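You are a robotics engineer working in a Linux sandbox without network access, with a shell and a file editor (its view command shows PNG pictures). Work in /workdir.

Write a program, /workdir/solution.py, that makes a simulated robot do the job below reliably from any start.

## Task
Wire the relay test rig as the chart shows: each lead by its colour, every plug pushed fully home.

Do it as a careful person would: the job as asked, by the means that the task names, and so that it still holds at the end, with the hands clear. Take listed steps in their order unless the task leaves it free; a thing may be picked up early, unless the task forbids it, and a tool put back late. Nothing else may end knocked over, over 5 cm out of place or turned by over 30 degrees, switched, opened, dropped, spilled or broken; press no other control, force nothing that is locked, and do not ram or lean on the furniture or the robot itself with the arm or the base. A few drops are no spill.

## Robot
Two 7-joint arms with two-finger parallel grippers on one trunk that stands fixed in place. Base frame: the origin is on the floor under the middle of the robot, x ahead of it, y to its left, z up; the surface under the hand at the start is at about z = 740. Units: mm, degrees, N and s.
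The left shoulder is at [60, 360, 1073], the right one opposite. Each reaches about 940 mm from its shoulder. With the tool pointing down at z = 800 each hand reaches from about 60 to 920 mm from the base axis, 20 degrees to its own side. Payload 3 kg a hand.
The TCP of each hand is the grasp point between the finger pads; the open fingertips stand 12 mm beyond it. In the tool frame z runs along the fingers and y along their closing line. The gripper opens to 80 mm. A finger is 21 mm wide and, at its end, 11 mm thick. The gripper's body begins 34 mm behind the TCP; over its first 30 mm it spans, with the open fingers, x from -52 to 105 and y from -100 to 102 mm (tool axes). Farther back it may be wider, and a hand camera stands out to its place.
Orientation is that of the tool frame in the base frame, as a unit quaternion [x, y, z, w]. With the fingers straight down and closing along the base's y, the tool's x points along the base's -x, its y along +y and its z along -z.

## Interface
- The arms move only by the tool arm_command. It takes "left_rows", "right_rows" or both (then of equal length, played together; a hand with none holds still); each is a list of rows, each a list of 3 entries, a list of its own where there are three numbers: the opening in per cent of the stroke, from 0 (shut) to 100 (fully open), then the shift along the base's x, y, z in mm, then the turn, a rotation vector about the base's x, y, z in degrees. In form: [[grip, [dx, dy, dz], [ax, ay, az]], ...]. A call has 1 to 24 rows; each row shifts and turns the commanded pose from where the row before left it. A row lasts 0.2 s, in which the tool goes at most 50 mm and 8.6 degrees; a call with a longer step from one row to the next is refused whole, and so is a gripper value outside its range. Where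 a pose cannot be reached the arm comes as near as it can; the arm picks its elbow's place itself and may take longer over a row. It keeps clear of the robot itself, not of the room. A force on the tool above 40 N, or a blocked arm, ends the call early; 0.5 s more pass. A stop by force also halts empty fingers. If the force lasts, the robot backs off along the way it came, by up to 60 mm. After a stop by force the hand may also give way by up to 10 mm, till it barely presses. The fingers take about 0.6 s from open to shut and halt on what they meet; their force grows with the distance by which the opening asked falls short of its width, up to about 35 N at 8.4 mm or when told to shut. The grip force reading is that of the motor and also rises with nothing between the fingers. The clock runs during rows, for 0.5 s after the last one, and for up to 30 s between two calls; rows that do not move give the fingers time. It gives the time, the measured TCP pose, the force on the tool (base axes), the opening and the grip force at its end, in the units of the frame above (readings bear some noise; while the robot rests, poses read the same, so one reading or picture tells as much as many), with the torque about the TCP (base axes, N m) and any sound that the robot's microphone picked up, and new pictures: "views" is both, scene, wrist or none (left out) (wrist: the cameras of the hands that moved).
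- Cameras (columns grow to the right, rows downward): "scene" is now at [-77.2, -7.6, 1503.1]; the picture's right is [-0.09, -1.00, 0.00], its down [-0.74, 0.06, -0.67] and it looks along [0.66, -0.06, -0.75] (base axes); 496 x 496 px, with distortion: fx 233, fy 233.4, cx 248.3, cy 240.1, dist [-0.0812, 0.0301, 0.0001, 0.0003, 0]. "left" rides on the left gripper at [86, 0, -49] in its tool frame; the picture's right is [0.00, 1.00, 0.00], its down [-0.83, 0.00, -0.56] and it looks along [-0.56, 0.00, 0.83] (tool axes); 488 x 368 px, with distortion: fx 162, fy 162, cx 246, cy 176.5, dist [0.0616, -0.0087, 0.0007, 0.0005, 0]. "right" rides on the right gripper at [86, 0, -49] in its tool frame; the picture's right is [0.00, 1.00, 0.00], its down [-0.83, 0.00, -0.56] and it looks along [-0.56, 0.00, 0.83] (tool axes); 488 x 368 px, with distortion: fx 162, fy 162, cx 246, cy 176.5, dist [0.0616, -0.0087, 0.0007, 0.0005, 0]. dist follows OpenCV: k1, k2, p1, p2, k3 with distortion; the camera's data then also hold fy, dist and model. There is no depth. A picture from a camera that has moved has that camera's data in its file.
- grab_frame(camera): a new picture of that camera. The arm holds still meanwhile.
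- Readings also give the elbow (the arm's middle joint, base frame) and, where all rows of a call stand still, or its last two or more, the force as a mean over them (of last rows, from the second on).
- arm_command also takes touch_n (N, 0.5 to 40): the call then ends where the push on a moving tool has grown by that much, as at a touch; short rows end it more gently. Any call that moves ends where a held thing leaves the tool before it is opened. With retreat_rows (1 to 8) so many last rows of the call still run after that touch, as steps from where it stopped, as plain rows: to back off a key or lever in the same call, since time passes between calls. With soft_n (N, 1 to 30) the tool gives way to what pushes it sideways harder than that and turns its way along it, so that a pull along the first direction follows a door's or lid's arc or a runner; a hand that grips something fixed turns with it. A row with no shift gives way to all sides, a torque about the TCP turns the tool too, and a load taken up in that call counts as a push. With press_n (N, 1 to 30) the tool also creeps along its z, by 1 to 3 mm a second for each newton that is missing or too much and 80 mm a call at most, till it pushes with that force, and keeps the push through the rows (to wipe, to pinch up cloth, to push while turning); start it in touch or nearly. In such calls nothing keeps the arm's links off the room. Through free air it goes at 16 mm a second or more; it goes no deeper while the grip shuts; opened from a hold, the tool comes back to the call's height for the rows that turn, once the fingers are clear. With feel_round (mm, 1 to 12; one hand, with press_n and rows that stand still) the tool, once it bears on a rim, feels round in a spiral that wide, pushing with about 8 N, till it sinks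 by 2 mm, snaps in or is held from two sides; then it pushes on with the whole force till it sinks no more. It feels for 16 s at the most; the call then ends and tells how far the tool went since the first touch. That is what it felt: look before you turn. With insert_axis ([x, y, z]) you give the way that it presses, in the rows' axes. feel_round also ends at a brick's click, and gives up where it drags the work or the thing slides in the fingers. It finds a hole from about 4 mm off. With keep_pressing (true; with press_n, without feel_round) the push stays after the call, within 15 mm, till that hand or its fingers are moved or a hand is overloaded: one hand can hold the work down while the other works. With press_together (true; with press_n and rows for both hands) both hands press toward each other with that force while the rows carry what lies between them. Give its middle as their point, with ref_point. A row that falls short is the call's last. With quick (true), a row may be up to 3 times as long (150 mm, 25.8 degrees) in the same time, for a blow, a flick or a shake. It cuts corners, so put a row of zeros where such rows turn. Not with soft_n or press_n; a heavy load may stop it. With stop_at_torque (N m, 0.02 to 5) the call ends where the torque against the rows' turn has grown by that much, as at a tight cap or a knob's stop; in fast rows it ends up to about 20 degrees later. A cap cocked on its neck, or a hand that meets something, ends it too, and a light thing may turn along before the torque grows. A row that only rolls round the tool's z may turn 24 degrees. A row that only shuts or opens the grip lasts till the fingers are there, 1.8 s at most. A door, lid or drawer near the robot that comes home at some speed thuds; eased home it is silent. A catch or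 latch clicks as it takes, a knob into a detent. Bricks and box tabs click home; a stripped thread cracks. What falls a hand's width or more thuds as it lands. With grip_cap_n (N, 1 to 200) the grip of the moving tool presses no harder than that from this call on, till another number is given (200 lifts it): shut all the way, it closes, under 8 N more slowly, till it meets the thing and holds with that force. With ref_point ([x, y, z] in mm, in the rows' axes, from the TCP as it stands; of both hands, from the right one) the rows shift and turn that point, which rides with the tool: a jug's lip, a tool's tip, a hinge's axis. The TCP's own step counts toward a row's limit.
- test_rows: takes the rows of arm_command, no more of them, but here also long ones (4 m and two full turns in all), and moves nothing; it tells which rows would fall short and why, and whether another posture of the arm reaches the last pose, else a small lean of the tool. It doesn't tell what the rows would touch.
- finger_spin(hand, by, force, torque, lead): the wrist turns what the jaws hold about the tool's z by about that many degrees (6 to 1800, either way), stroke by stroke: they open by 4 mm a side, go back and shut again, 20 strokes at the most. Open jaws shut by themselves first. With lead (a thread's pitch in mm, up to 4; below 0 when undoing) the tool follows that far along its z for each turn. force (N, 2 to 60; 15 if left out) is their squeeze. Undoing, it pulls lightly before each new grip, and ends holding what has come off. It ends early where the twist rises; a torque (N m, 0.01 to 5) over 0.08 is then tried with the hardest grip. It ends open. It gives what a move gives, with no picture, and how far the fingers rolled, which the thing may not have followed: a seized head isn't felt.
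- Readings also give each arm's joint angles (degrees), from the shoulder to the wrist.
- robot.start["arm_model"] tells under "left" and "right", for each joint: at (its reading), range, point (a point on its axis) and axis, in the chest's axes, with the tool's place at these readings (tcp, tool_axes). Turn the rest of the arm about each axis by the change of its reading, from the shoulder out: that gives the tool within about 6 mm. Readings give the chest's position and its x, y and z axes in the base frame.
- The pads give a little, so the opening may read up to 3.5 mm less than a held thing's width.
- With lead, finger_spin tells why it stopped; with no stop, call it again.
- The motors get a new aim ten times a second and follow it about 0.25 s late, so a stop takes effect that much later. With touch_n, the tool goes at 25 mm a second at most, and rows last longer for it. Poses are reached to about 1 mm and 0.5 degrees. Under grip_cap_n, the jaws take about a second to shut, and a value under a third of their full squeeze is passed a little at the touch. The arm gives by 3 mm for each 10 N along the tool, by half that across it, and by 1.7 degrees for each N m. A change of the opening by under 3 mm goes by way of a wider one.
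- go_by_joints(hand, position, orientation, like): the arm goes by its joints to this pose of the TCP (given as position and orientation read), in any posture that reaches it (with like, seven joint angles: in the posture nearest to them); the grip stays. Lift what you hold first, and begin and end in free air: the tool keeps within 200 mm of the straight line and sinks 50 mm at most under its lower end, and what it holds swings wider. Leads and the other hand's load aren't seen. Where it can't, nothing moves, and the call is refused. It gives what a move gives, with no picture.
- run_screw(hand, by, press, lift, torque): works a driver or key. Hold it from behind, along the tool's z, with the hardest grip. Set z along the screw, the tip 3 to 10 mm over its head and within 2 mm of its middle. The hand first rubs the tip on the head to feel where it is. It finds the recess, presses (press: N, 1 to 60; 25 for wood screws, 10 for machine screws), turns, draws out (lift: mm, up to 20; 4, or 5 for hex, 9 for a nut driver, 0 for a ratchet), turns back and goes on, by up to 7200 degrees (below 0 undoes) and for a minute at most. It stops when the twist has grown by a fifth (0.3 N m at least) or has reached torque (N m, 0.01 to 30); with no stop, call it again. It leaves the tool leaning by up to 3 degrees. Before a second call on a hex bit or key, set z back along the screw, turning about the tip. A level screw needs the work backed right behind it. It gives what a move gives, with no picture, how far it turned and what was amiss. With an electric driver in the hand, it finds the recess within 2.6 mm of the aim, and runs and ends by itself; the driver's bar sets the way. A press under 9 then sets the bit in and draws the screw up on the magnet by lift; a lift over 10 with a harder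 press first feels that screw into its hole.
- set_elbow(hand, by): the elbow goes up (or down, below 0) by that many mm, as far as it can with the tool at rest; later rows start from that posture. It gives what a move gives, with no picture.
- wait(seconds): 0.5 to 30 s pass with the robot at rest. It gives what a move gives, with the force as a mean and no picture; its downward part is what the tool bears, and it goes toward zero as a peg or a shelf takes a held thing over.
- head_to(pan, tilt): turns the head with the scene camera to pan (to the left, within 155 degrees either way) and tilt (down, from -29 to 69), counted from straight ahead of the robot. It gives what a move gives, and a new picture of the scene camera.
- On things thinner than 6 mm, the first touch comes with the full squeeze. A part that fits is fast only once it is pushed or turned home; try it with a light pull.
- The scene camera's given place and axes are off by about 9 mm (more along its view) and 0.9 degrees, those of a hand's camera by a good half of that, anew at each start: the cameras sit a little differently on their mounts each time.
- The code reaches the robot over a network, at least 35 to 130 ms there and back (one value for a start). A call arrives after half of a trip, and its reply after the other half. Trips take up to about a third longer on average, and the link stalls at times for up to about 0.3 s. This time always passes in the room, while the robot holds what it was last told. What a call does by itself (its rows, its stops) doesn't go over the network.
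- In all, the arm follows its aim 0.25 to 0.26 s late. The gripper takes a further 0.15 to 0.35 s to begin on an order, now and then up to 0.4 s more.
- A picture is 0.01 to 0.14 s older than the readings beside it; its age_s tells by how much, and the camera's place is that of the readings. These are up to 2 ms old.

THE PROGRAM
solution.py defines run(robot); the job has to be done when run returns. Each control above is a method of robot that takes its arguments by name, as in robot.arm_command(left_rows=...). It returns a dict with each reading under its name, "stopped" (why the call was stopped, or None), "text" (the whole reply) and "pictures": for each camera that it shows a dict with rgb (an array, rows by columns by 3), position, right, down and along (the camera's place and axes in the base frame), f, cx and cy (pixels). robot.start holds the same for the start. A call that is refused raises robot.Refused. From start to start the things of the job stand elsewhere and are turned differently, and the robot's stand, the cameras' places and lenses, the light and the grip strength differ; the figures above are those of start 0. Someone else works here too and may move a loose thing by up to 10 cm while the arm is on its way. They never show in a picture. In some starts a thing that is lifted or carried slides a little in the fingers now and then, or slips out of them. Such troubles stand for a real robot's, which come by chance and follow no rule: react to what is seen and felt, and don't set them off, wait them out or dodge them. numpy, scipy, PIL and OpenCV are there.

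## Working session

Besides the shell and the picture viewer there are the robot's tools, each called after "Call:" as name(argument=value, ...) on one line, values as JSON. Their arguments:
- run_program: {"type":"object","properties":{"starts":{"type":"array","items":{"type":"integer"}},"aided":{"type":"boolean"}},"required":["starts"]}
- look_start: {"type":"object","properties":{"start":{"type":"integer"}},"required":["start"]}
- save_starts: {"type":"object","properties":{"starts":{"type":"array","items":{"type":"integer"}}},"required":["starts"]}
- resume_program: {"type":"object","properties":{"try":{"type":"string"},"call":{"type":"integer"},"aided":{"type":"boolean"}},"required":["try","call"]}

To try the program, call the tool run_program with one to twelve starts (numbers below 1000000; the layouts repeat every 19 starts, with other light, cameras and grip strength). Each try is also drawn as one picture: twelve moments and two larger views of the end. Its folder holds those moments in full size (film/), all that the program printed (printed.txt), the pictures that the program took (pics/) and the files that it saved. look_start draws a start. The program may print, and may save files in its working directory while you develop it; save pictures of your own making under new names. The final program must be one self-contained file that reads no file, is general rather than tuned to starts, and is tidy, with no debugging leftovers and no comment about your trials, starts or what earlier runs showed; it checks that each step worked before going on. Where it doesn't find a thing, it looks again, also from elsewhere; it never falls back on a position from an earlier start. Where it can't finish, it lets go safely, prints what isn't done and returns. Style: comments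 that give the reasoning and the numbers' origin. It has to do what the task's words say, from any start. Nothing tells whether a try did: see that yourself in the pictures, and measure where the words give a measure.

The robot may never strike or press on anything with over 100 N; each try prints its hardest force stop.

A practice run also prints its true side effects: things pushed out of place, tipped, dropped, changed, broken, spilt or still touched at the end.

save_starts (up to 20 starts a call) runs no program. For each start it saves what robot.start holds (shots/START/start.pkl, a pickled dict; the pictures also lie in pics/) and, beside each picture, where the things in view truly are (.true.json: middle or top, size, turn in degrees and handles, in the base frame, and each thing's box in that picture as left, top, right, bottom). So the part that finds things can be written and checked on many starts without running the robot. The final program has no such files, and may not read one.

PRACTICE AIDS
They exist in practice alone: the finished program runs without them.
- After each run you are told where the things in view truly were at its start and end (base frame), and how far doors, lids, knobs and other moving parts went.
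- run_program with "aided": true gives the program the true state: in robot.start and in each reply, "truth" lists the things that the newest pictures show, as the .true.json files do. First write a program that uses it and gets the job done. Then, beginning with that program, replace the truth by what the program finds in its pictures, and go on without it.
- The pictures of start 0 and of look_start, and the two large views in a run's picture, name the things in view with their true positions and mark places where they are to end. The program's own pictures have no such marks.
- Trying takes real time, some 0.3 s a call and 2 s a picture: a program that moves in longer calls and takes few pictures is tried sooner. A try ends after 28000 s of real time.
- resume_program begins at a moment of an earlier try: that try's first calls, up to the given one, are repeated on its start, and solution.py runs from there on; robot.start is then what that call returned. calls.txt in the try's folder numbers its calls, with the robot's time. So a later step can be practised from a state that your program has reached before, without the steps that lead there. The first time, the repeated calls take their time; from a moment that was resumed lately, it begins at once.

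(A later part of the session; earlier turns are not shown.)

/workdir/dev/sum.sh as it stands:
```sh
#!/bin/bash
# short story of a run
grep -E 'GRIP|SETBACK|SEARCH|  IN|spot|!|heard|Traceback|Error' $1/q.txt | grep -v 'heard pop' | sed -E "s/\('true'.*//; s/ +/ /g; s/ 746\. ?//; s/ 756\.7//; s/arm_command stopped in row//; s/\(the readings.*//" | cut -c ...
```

View /workdir/tmp/b.png

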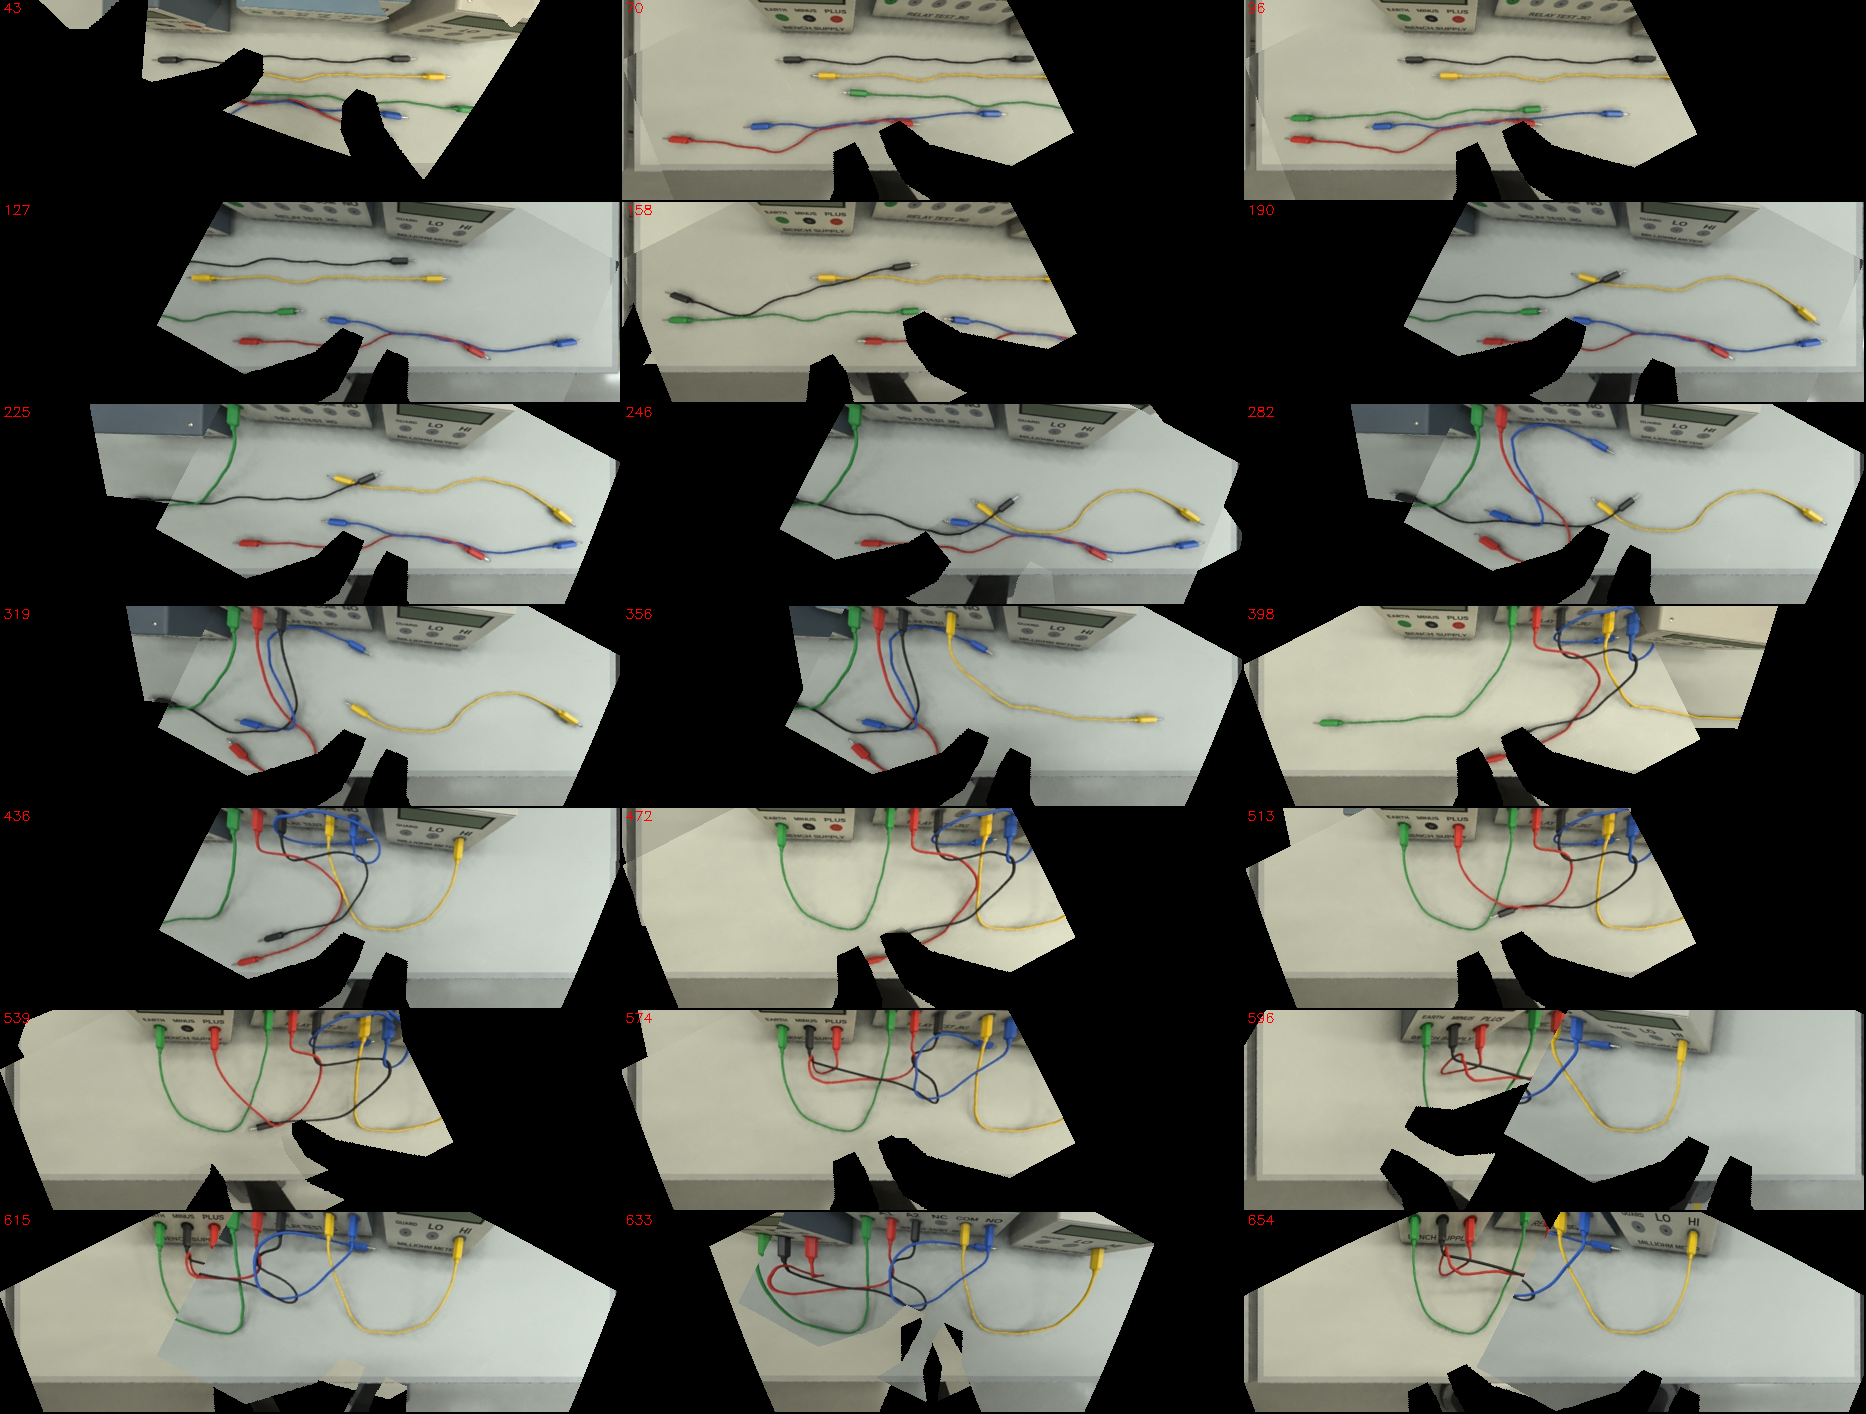

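View /workdir/tmp/a.png

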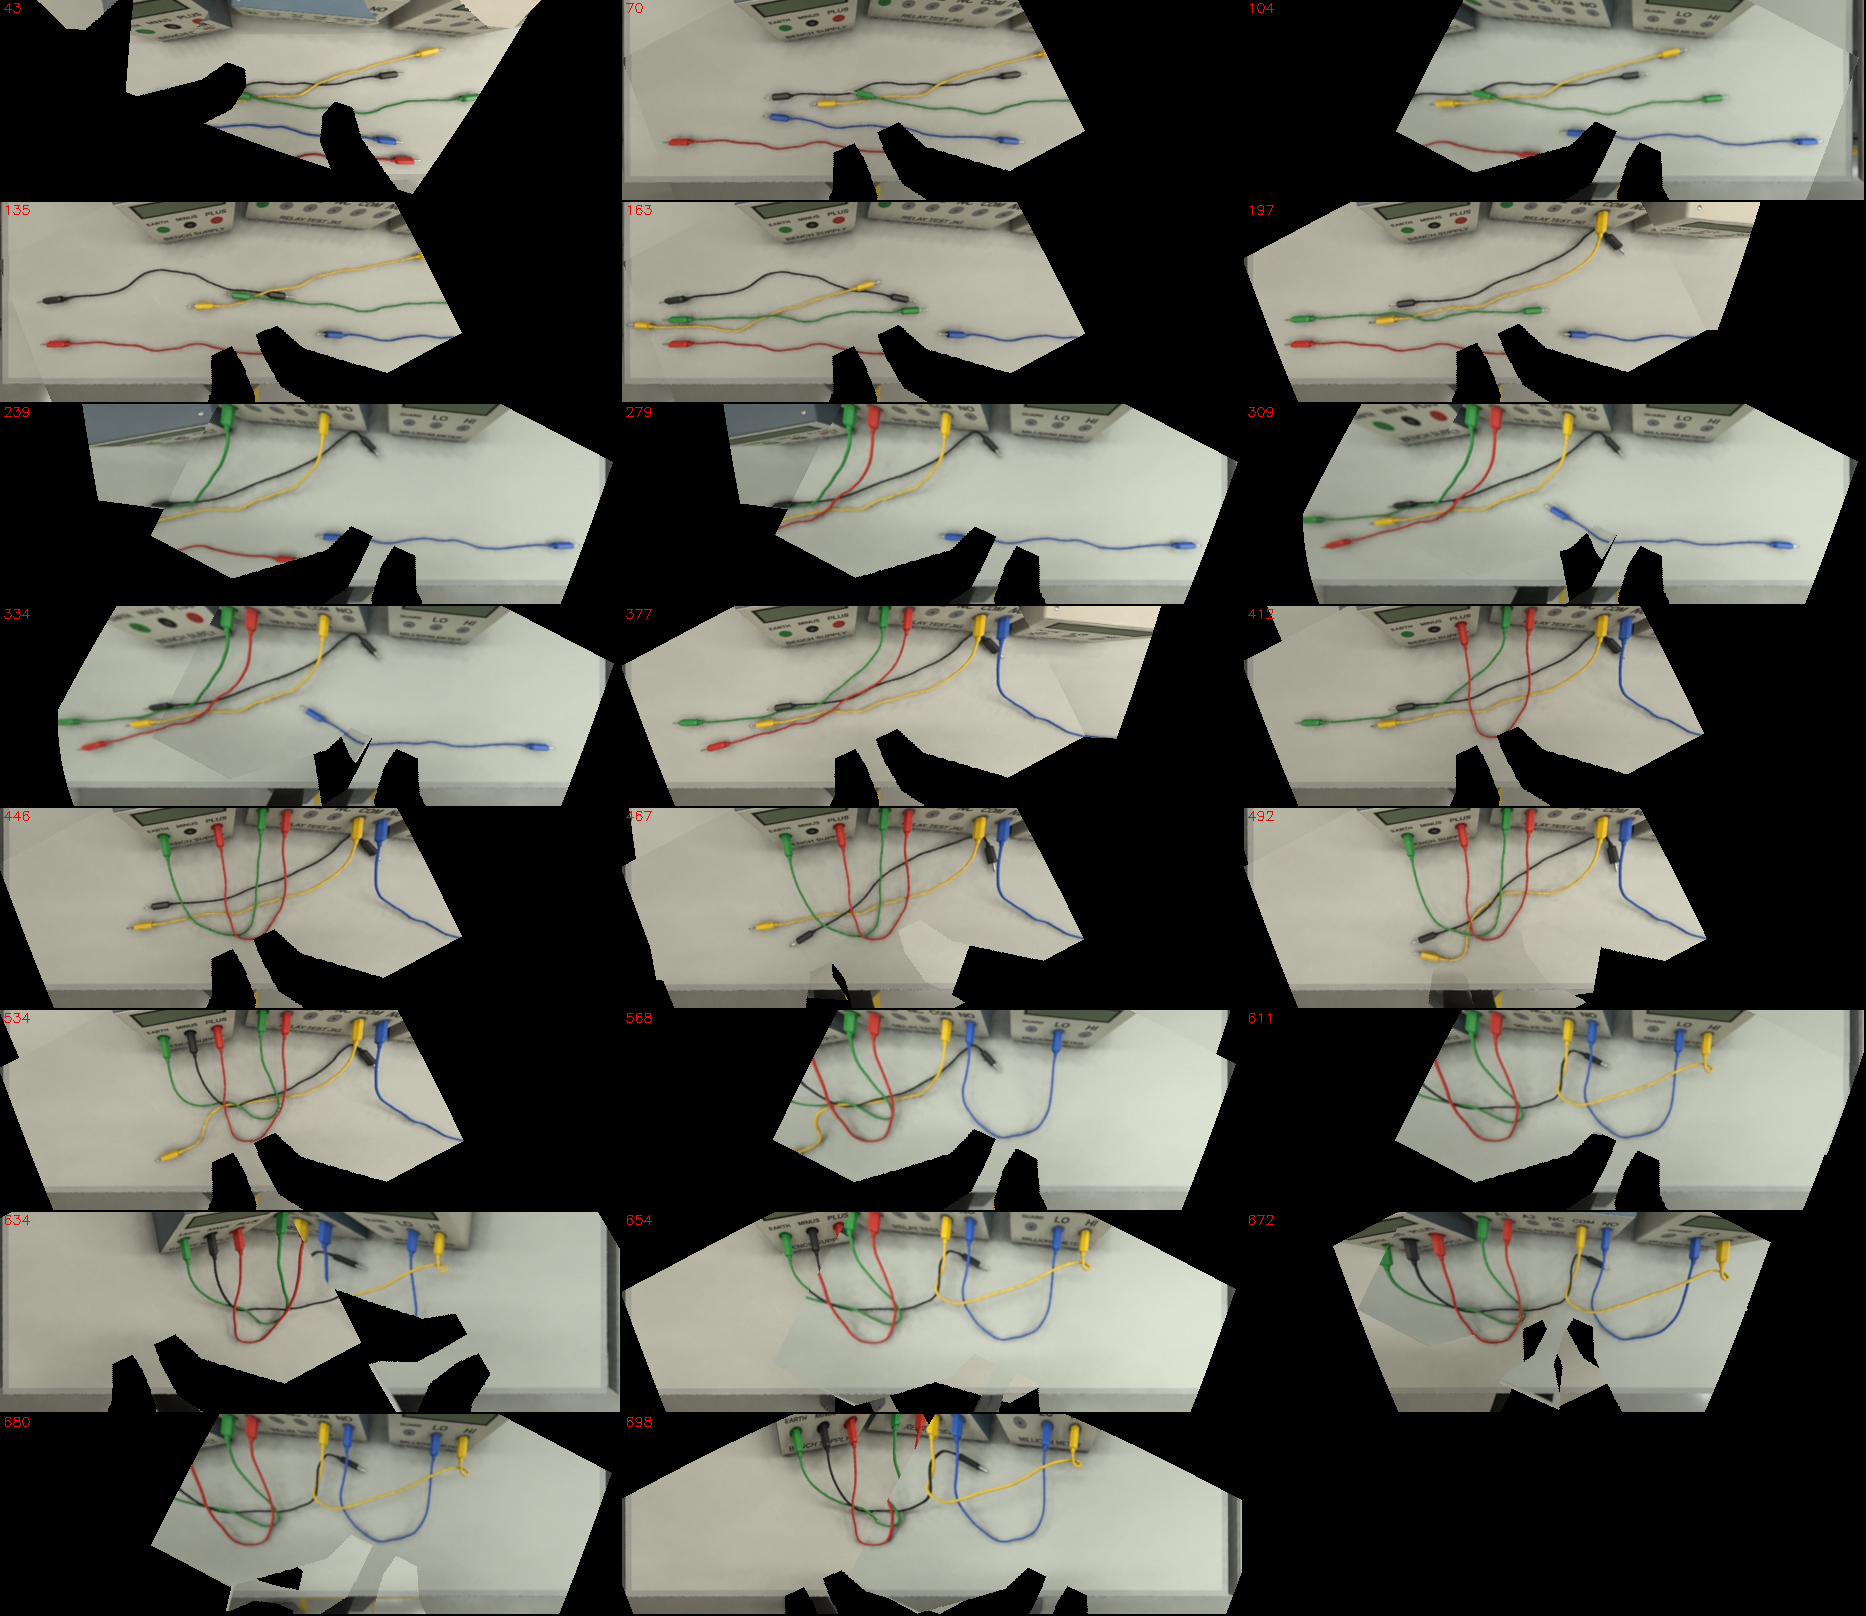

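```bash
cd /workdir; for s in 6 18; do dev/sum.sh runs/020_start$s 90 | grep -v 'IN True $' ; done; sed -n '/^\[279\] 364/,/^\[334\]/p' runs/020_start7/q.txt | grep -v ranked | cut -c1-170; cat runs/020_*/q.txt | grep -E 'seat' | awk '{print $NF}' | sort -n | uniq -c | tr '\n' ';'; cat runs/020_*/q.txt | grep -E 'held' | awk '{print $3}' | sort -n | uniq -c | tr '\n' ';'
```

```text
[43] 66 GRIP spread green [472.3 203.5] 92 left 0 supply 0 | spot [466.4 463.9] 90.0 cost 0.0
[69] 96 GRIP spread red [404.7 70.3] 95 left 0 supply 2 | spot [422.4 463.9] 90.0 cost 0.0
[95] 33 GRIP spread blue [ 448.2 -222.3] -89 right 0 meter 1 | spot [ 422.4 -536.1] -90.0 cost 0.0
[126] 137 GRIP spread black [566. 325.] 92 left 110 supply 1 | spot [510.4 463.9] 90.0 cost 0.1
[156] 174 GRIP spread yellow [ 529.1 -206.3] -90 right -70 meter 2 | spot [ 466.4 -536.1] -60.0 cost 0.4
[186] 242 GRIP fetch black [571. 8.1] -80 right -70 jig 2 | spot [521.4 26.4] -60.0 cost 0.8
[317] 443 GRIP plug yellow [473.3 -92.6] 89 left 0 jig 4 | spot [ 587.4 -111.1] 0.0 cost 0.5 | SETBACK
[382] 530 GRIP plug black [523.7 19.5] -63 right 0 jig 2 | spot [587.4 -23.6] 0.0 cost 0.5 | SETBACK
[480] 660 GRIP fetch black [500.1 343.5] 87 left 110 supply 1 | spot [499.4 238.9] 60.0 cost 1.3
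[566] 615 GRIP fetch blue [ 421.8 -480.] -110 right 70 meter 1 | spot [ 422.4 -373.6] -60.0 cost 1.7

[43] 64 GRIP spread red [365. 271.5] 91 left 0 supply 2 | spot [353.3 523.8] 90.0 cost 0.0
[70] 98 GRIP spread black [486.5 276.1] 94 left 70 supply 1 | spot [441.3 523.8] 135.0 cost 0.4
[95] 131 GRIP spread yellow [462. -77.2] -105 left -70 meter 2 | spot [ 375.3 -463.7] -120.0 cost 0.6 | SETBACK
[115] 34 GRIP spread yellow [460.6 -98.7] -87 right -110 meter 2 | spot [ 397.3 -476.2] -90.0 cost 0.6
[148] 198 GRIP spread blue [468.9 -98.6] -76 right -110 meter 1 | spot [ 353.3 -476.2] -90.0 cost 0.9
[173] 163 GRIP spread green [292.4 -75.] 67 left 0 supply 0 | SETBACK
[191] 238 GRIP fetch black [489. -87.3] -82 right -70 jig 2 | spot [ 397.3 -101.2] -75.0 cost 1.1
[222] 259 GRIP spread green [426.7 -46.5] -16 left 0 supply 0 | spot [397.3 511.3] 60.0 cost 1.6
[290] 384 GRIP fetch yellow [ 417.8 -108.2] -99 left 180 jig 4 | SETBACK
[306] 295 GRIP fetch yellow [ 417.8 -107.8] -99 right -70 jig 4 | spot [ 386.3 -126.2] -90.0 cost 0.9
[495] 653 GRIP fetch green [371.6 46.5] -91 left -110 jig 0 | SETBACK
[507] 603 GRIP fetch green [371.9 44.6] -97 right -110 jig 0 | spot [364.3 111.3] -75.0 cost 1.1 | SETBACK
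[573] 672 GRIP plug red [352.7 435.7] 95 left 0 supply 2 | !  6 (left hand): the arm was blocked (arm near the robot's body); the commanded pos | SETBACK
[604] 782 GRIP fetch green [379.7 46.5] -150 left 180 jig 0 | SETBACK
[612] 791 GRIP plug red [379.9 394.5] 75 left 0 supply 2 | !  4 (left hand): the arm was blocked (arm near the robot's body); the commanded pos | SETBACK | !  4 (left hand): the arm was blocked (arm near the robot's body); the commanded pos
[669] 751 GRIP fetch yellow [ 407.5 -120.2] -111 right 180 meter 2 | spot [375.3 -51.2] -105.0 cost 1.8
[696] 907 GRIP fetch green [372.6 10.] -158 right 180 jig 0 | spot [375.3 86.3] -90.0 cost 2.3
[716] 876 GRIP fetch yellow [376. -53.4] -130 left 180 meter 2 | spot [ 364.3 -163.7] -105.0 cost 1.4
[748] 941 GRIP plug green [343.2 16.7] -80 right 0 jig 0 | SETBACK
[771] 979 GRIP plug green [341.8 12.1] -80 left 0 jig 0 | !  5 (left hand): the arm was blocked (forearm on something outside); the commanded  | SETBACK
[798] 1031 GRIP fetch green [341.6 12.9] -79 left -70 jig 0 | spot [353.3 98.8] -75.0 cost 1.0
[905] SEARCH
[927] SEARCH
[946] SEARCH
[964] SEARCH
[279] 364 GRIP plug blue [ 398.6 -178.4  746. ] 88 right 0 jig 5
[286]   sighted [(array([ 398.7, -176.2,  746. ]), 87, 1.17)] 1.0
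[289]   sighted [(array([ 399.3, -175.8,  746. ]), 87, 1.22)] 1.03
[290]     ?  row 4 (row 4: joint 5 at its end (1 is at the shoulder); short by 41.0 mm and 34.0 degrees; another posture of the arm re
[291]   spot [ 449.7 -143.9  756.7] 60.0 cost 1.0
[293]   down [ 0.7 -0.6 -0.8] [ 0.3 -0.1  0.2]
[294]   shut 12.9 30.2 [ 0.1 -0.2  0.5] [ 0.8 -0.6 -0.8]
[305]     refused go_by_joints [ 429. -281.  970.] it found no way there; nothing moved
[309] 405 GRIP plug blue [ 446.  -142.6  746. ] 59 right 0 jig 5
[316]   sighted [(array([ 446.9, -141.7,  746. ]), 58, 1.2)] 0.19
[319]   sighted [(array([ 446.7, -141.5,  746. ]), 59, 1.22)] 0.18
[323]     ! arm_command stopped in row 5 (right hand): the arm was blocked (forearm on something outside); the commanded pose is now t []
[323]   down [ 0.3 -0.   7.5] [ 0.   1.1 -0.4]
[323]   SETBACK
[326]     ?  row 2 (row 2: the arm would meet the robot's body; short by 51.0 mm and 31.0 degrees; another posture of the arm reaches 
[327]     ?  row 1 (row 1: the arm would meet the robot's body; short by 50.0 mm and 30.0 degrees; another posture of the arm reaches 
[330]     refused go_by_joints [ 429. -281.  970.] it found no way there; nothing moved
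      4 -1.5;     34 -1.0;     68 -0.5;     41 0.0;     10 0.5;      2 1.0;      1 1.5;      6 27.5;      4 28.0;     12 28.5;      7 29.0;      8 29.5;      5 30.0;      6 30.5;      1 31.0;
```

```bash
cd /workdir && wc -l src/*.py && cat src/a_base.py src/d_leads.py
```

```text
  142 src/a_base.py
  162 src/b_rig.py
   38 src/c_chart.py
  161 src/d_leads.py
  172 src/e_arm.py
   50 src/f_hand.py
  551 src/g_job.py
 1276 total
from collections import namedtuple

import cv2
import numpy as np
from scipy.ndimage import map_coordinates
from scipy.optimize import least_squares
from scipy.spatial import cKDTree
from scipy.spatial.transform import Rotation

# ---------------------------------------------------------------------------
# Sizes of the equipment (mm), measured on it with the hand cameras.
# ---------------------------------------------------------------------------
TABLE = 740.0
SOCKET_Z = TABLE + 52.0      # all sockets sit in one row at this height
DISC = 10.5                  # radius of the coloured disc round a socket's hole
# Per instrument: width, depth, height, socket pitch, and its terminals from
# left to right with their disc colours. The chart lists them in this order.
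INSTRUMENTS = {
    'supply': (150, 190, 125, 45.0, (('EARTH', 'green'), ('MINUS', 'black'), ('PLUS', 'red'))),
    'jig': (250, 160, 100, 40.0, (('EARTH', 'green'), ('A1', 'grey'), ('A2', 'grey'),
                                  ('NC', 'grey'), ('COM', 'grey'), ('NO', 'grey'))),
    'meter': (160, 190, 125, 45.0, (('GUARD', 'grey'), ('LO', 'grey'), ('HI', 'grey'))),
}
# A plug, from the shoulder where the pin leaves its six-sided body.
PIN, BODY, BOOT, PLUG_RADIUS = 18.0, 34.0, 8.0, 6.0
CABLE = 410.0
COLOURS = ('green', 'black', 'red', 'yellow', 'blue')
UP = np.array([0.0, 0.0, 1.0])


def along(heading):
    """Level unit vector(s) of a heading in degrees, counted from x toward y."""
    h = np.radians(heading)
    return np.stack([np.cos(h), np.sin(h), np.zeros_like(h, dtype=float)], -1)


def wrap(angle):
    return (angle + 180.0) % 360.0 - 180.0


def at_height(point, z):
    return np.array([point[0], point[1], z], float)


def rolled_up(heading, roll):
    """The vertical after a roll about the heading; above 0 it lifts the left side."""
    return UP * np.cos(np.radians(roll)) - along(heading + 90) * np.sin(np.radians(roll))


def tool_axes(heading, lean, roll):
    """Fingers tipped by lean from straight down toward the heading, with the
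    camera on that side, so that it looks down on what they hold."""
    a, up, t = along(heading), rolled_up(heading, roll), np.radians(lean)
    x, z = a * np.cos(t) + up * np.sin(t), a * np.sin(t) - up * np.cos(t)
    return np.stack([x, np.cross(z, x), z], 1)


# ---------------------------------------------------------------------------
# Pictures
# ---------------------------------------------------------------------------
class View:
    """A picture with its camera. mount is the camera's error on its bracket
    (shift in mm and turn in degrees, camera axes); it is shared between the
    views of one camera, so all of them profit when it is refined."""

    def __init__(self, reply, camera, mount):
        pic = reply['pictures'][camera]
        self.camera, self.mount = camera, mount
        self.rgb = np.asarray(pic['rgb'], np.float32)
        self.given = np.array(pic['position'], float), np.array([pic['right'], pic['down'], pic['along']], float)
        self.focal = np.array([pic['f'], pic.get('fy', pic['f'])], float)
        self.centre = np.array([pic['cx'], pic['cy']], float)
        self.dist = np.array(pic.get('dist', [0.0] * 5), float)
        self.free = np.ones(self.rgb.shape[:2], np.uint8)
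        if camera != 'scene':
            self.tcp = np.array(reply[camera + '_position'], float)
            self.axes = Rotation.from_quat(reply[camera + '_orientation']).as_matrix()
            self.opening = reply[camera + '_grip_width']
            self.mask_fingers()

    def pose(self, mount=None):
        m = self.mount if mount is None else mount
        place, axes = self.given
        return place + m[:3] @ axes, Rotation.from_rotvec(m[3:], degrees=True).as_matrix().T @ axes

    def project(self, points, mount=None):
        """Pixels of points; far outside the picture for those out of view."""
        place, axes = self.pose(mount)
        c = (np.asarray(points, float) - place) @ axes.T
        depth = np.maximum(c[..., 2], 1e-3)
        x, y = c[..., 0] / depth, c[..., 1] / depth
        r2 = np.minimum(x * x + y * y, 5.0)     # the lens model folds back farther out
        k1, k2, p1, p2, k3 = self.dist
        gain = 1 + r2 * (k1 + r2 * (k2 + r2 * k3))
        x, y = np.clip(x, -3, 3), np.clip(y, -3, 3)
        u = x * gain + 2 * p1 * x * y + p2 * (r2 + 2 * x * x)
        v = y * gain + p1 * (r2 + 2 * y * y) + 2 * p2 * x * y
        uv = np.stack([u, v], -1) * self.focal + self.centre
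        uv[c[..., 2] < 1.0] = -1000.0
        return uv

    def sample(self, points):
        """Colours at points, and whether each is in view and not behind a finger."""
        uv = self.project(points).astype(np.float32)
        shape = uv.shape[:-1]
        uv = uv.reshape(-1, 2)
        count = len(uv)
        uv = np.pad(uv, ((0, -count % 512), (0, 0))).reshape(-1, 512, 2)
        rgb = cv2.remap(self.rgb, uv, None, cv2.INTER_CUBIC, borderMode=cv2.BORDER_REPLICATE)
        seen = cv2.remap(self.free, uv, None, cv2.INTER_NEAREST)
        return (np.maximum(rgb.reshape(-1, 3)[:count], 1.0).reshape(*shape, 3),
                seen.ravel()[:count].reshape(shape) > 0)

    def mask_fingers(self):
        """Blank the fingers: outlines (half width, from and to beyond the
        opening, z) of tip and shank in the tool frame, with a rim to spare."""
        sections = ((11, -1, 12, 13), (12, -1, 15, -9), (13, 9, 27, -24), (15, 12, 38, -38))
        self.free[:] = 1
        for side in (-1, 1):
            for pair in zip(sections, sections[1:]):
                corners = [[sx * w, side * (self.opening / 2 + y), z]
                           for w, y0, y1, z in pair for y in (y0, y1) for sx in (-1, 1)]
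                uv = self.project(self.tcp + np.array(corners) @ self.axes.T)
                cv2.fillConvexPoly(self.free, cv2.convexHull(uv.round().astype(np.int32)), 0)
        self.free[-36:] = 0      # the gripper's body shows along the lower edge
        self.free = cv2.erode(self.free, np.ones((5, 5), np.uint8), borderValue=0)


def colour_shares(ratio):
    """Per lead colour, how much of each pixel it covers (0 to 1). ratio is the
    picture divided by its pale background, which takes out cast and shade."""
    top = ratio.max(-1)
    chroma = top - ratio.min(-1)
    r, g, b = np.moveaxis(ratio, -1, 0)
    hue = np.degrees(np.arctan2(np.sqrt(3) * (g - b), 2 * r - g - b))
    coloured = np.clip((chroma - 0.05) / 0.08, 0, 1)
    # Per colour: its hue, how far that strays, and the saturation of a pixel half covered by it.
    shares = {colour: coloured * (np.abs(wrap(hue - middle)) < width) * np.clip(0.5 + (chroma / top - half) / 0.26, 0, 1)
              for colour, middle, width, half in (('red', -3, 25, 0.35), ('yellow', 47, 25, 0.40),
                                                  ('green', 130, 42, 0.24), ('blue', 222, 35, 0.32))}
    shares['black'] = np.clip((0.70 - top) / 0.22, 0, 1) * np.clip(1 - 1.5 * coloured * (chroma / top - 0.15) / 0.25, 0, 1)
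    return shares

# ---------------------------------------------------------------------------
# The leads on the table
# ---------------------------------------------------------------------------
class Plug(namedtuple('Plug', 'colour middle heading fit')):
    """middle is that of the body, heading the way the pin points."""

    def at(self, ahead):
        return self.middle + np.asarray(ahead)[..., None] * along(self.heading)


def patch(ahead, aside):
    return np.stack(np.meshgrid(ahead, aside, indexing='ij'), -1).reshape(-1, 2).astype(float)


def placed(shape, point, heading):
    """Points (ahead, to the left) put down at a point and heading; both may be arrays."""
    heading = np.asarray(heading, float)
    return (np.asarray(point)[..., None, :2] + shape[:, :1] * along(heading)[..., None, :2]
            + shape[:, 1:] * along(heading + 90)[..., None, :2])


class Scan:
    """A picture laid flat on a level plane, 1 mm a pixel, split by lead colour."""

    def __init__(self, view, boxes, low, high, z=TABLE + PLUG_RADIUS):
        self.low, self.z, self.eye = np.floor(low[:2]), z, view.pose()[0]
        x, y = np.meshgrid(*(np.arange(a, b) for a, b in zip(self.low, high)), indexing='ij')
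        points = np.stack([x, y, np.full_like(x, z)], -1)
        rgb, seen = view.sample(points)
        seen &= np.linalg.norm(points - self.eye, axis=-1) < 1.9 * (self.eye[2] - z)    # within 58 degrees of straight down
        for box in boxes:
            seen[seen] = ~box.hides(self.eye, points[seen], 3.0)
        seen = seen.astype(np.uint8)
        for box in boxes:
            for socket in box.sockets()[list(box.filled)]:     # plugs in sockets hide the table, too
                outline = placed(patch((0, -BODY - BOOT - 4), (-11, 11)), socket, box.heading) - self.eye[:2]
                outline = self.eye[:2] + outline * (self.eye[2] - z) / (self.eye[2] - SOCKET_Z) - self.low
                cv2.fillConvexPoly(seen, cv2.convexHull(outline[:, ::-1].round().astype(np.int32)), 0)
        self.seen = seen = seen > 0
        bright = rgb[seen & (rgb.sum(-1) >= np.median(rgb[seen].sum(-1)))] if seen.any() else np.ones((1, 3))
        ratio = rgb / np.median(bright, 0)
        # The bare table's brightness: what is left when dark things under 31 mm wide are closed over.
        level = np.where(seen, cv2.blur(ratio.min(-1), (3, 3)), 0).astype(np.float32)
        bare = cv2.morphologyEx(level, cv2.MORPH_CLOSE, cv2.getStructuringElement(cv2.MORPH_ELLIPSE, (31, 31)))
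        shares = colour_shares(ratio / np.maximum(bare, 0.3)[..., None])
        self.shares = {colour: (share * seen).astype(np.float32) for colour, share in shares.items()}
        # Gloss makes a black plug look hollow from straight above.
        self.shares['black'] = cv2.morphologyEx(self.shares['black'] * (bare > 0.4), cv2.MORPH_CLOSE,
                                                cv2.getStructuringElement(cv2.MORPH_ELLIPSE, (9, 9)))
        self.any = np.clip(sum(self.shares.values()), 0, 1)

    def read(self, layer, points):
        index = np.moveaxis(points[..., :2] - self.low, -1, 0)
        return map_coordinates(layer.astype(np.float32, copy=False), index, order=1)

    def plugs(self, colour):
        """The plugs of a colour, best first: a bar as wide as a plug's body, with
        its colour at neither side nor in front, and the lead going on behind."""
        own = self.shares[colour]
        covered = np.maximum(own, 0.6 * self.any)     # another lead may lie across it
        thick = cv2.blur(own, (9, 9))
        seeds = np.argwhere(thick[::2, ::2] > 0.7) * 2 + self.low
        seeds = seeds[np.argsort(-self.read(cv2.blur(own, (21, 21)), seeds))[:2500]]
        body, tail = patch(np.arange(-15, 16, 5), (-4, 0, 4)), patch((-22, -26, -30), (-1.5, 1.5))
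        flanks = patch(np.arange(-15, 16, 7.5), (-10, 10))
        front, waist = patch((22, 26), (-5, -3.5, 3.5, 5)), patch((-24, -28), (-6, 6))
        lead = patch((23, 29, 35, 40), (-1, 1))
        headings = np.arange(-180, 180, 10.0)

        def mean(layer, shape):
            return self.read(layer, placed(shape, seeds[:, None], headings)).mean(-1)

        if not len(seeds):
            return []
        fill = 0.5 * (mean(own, body) + mean(covered, body))
        shape = fill - 0.6 * mean(own, flanks) - 0.35 * mean(own, front) - 0.2 * mean(own, waist)
        score = shape + 0.25 * (mean(covered, tail) - mean(own, lead))
        score[(fill < 0.7) | (shape < 0.55)] = 0
        found = []
        while score.max() > 0.75:
            n, k = np.unravel_index(score.argmax(), score.shape)
            plug = self._refine(Plug(colour, at_height(seeds[n], self.z), headings[k], score[n, k]))
            score[(np.linalg.norm(seeds - seeds[n], axis=1) < 22) | (np.linalg.norm(seeds - plug.at(-25.0)[:2], axis=1) < 22)] = 0
            if self.shows(plug):
                found.append(plug)
        return found

    def shows(self, plug):
        return self.read(self.seen, placed(patch((-22, 0, 24), (-6, 6)), plug.middle, plug.heading)).min() > 0.9

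    def _refine(self, plug):
        """Centres the plug on its body's outline and sets it by the shoulder."""
        own = self.shares[plug.colour]
        ahead, aside = np.arange(-13, 14, 2.0), np.arange(-10, 10.1, 0.5)
        for _ in range(3):
            cut = self.read(own, placed(patch(ahead, aside), plug.middle, plug.heading)).reshape(len(ahead), -1)
            width = cut.sum(1) + 1e-6
            whole = np.exp(-((width - np.percentile(width, 65)) / 3) ** 2) + 0.02
            slope, offset = np.polyfit(ahead, cut @ aside / width, 1, w=whole)
            plug = plug._replace(middle=plug.middle + offset * along(plug.heading + 90),
                                 heading=plug.heading + np.degrees(np.arctan(slope)))
            ends = np.arange(8, 26, 0.5)
            cut = self.read(own, placed(patch(ends, (-4, 4)), plug.middle, plug.heading)).reshape(len(ends), -1)
            shoulder = ends[0] + 0.5 * np.clip(cut.mean(1) / 0.9, 0, 1).sum()
            # Seen at a slant, the body's height draws its outline out.
            sight = plug.at(BODY / 2) - self.eye
            shoulder -= 0.8 * PLUG_RADIUS * abs(sight @ along(plug.heading) / sight[2])
            plug = plug._replace(middle=plug.at(float(np.clip(shoulder - BODY / 2, -2, 2))))
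        return plug._replace(heading=wrap(plug.heading))


class Bench:
    """The newest view of every spot in front of the instruments, and the loose plugs there."""

    def __init__(self, boxes):
        self.boxes = boxes
        self.middle = np.mean([box.pose[:2] for box in boxes], 0)
        self.low, size = np.floor(self.middle - (340, 580)), (460, 1160)     # the bench is 1200 wide
        self.high = self.low + size
        self.shares = {colour: np.full(size, 0.03, np.float32) for colour in COLOURS}     # unseen isn't quite free
        self.plugs = {colour: [] for colour in COLOURS}

    def loose(self, colour):
        """How many plugs of this lead are not in a socket."""
        return 2 - sum(list(box.filled.values()).count(colour) for box in self.boxes)

    def update(self, view, radius=450.0):
        """Takes in a picture; returns the plugs that it shows."""
        eye = view.pose()[0][:2]
        low, high = np.maximum(np.floor(eye - radius), self.low), np.minimum(np.floor(eye + radius), self.high)
        if (high - low).min() < 40:
            return []
        scan = Scan(view, self.boxes, low, high)
        window = tuple(slice(int(a), int(b)) for a, b in zip(low - self.low, high - self.low))
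        shown = []
        for colour in COLOURS:
            self.shares[colour][window][scan.seen] = scan.shares[colour][scan.seen]
            new = scan.plugs(colour) if self.loose(colour) else []
            old = [p for p in self.plugs[colour]
                   if not scan.shows(p) and all(np.linalg.norm(p.middle - q.middle) > 30 for q in new)]
            # A plug fits by 1 or more; two strands of a lead side by side come to 0.9 at most.
            self.plugs[colour] = sorted(new + old, key=lambda p: p.fit < 0.92)[:self.loose(colour)]
            shown += [p for p in self.plugs[colour] if any(p is q for q in new)]
        return shown

    def others(self, colour, points):
        """How much the leads of other colours cover the points."""
        layer = np.minimum(sum(share for c, share in self.shares.items() if c != colour), 1)
        return map_coordinates(layer, np.moveaxis(points[..., :2] - self.low, -1, 0), order=1, cval=0.1)


def plug_profile(view, colour, origin, heading, ahead):
    """A plug's colour sampled on a level plane through origin, along a line
    and 10 mm to each side: an array of len(ahead) by 41. Gloss is closed over."""
    wide = np.arange(-40, 40.1, 0.5)
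    points = placed(patch(ahead, wide), origin, heading)
    rgb, seen = view.sample(np.c_[points, np.full(len(points), origin[2])])
    pale = rgb[seen & (rgb.sum(-1) >= np.percentile(rgb[seen].sum(-1), 70))] if seen.any() else np.ones((1, 3))
    share = colour_shares(rgb / np.median(pale, 0))[colour].reshape(len(ahead), -1)
    return cv2.morphologyEx(share.astype(np.float32), cv2.MORPH_CLOSE, np.ones((1, 15), np.uint8))[:, np.abs(wide) <= 10]
```

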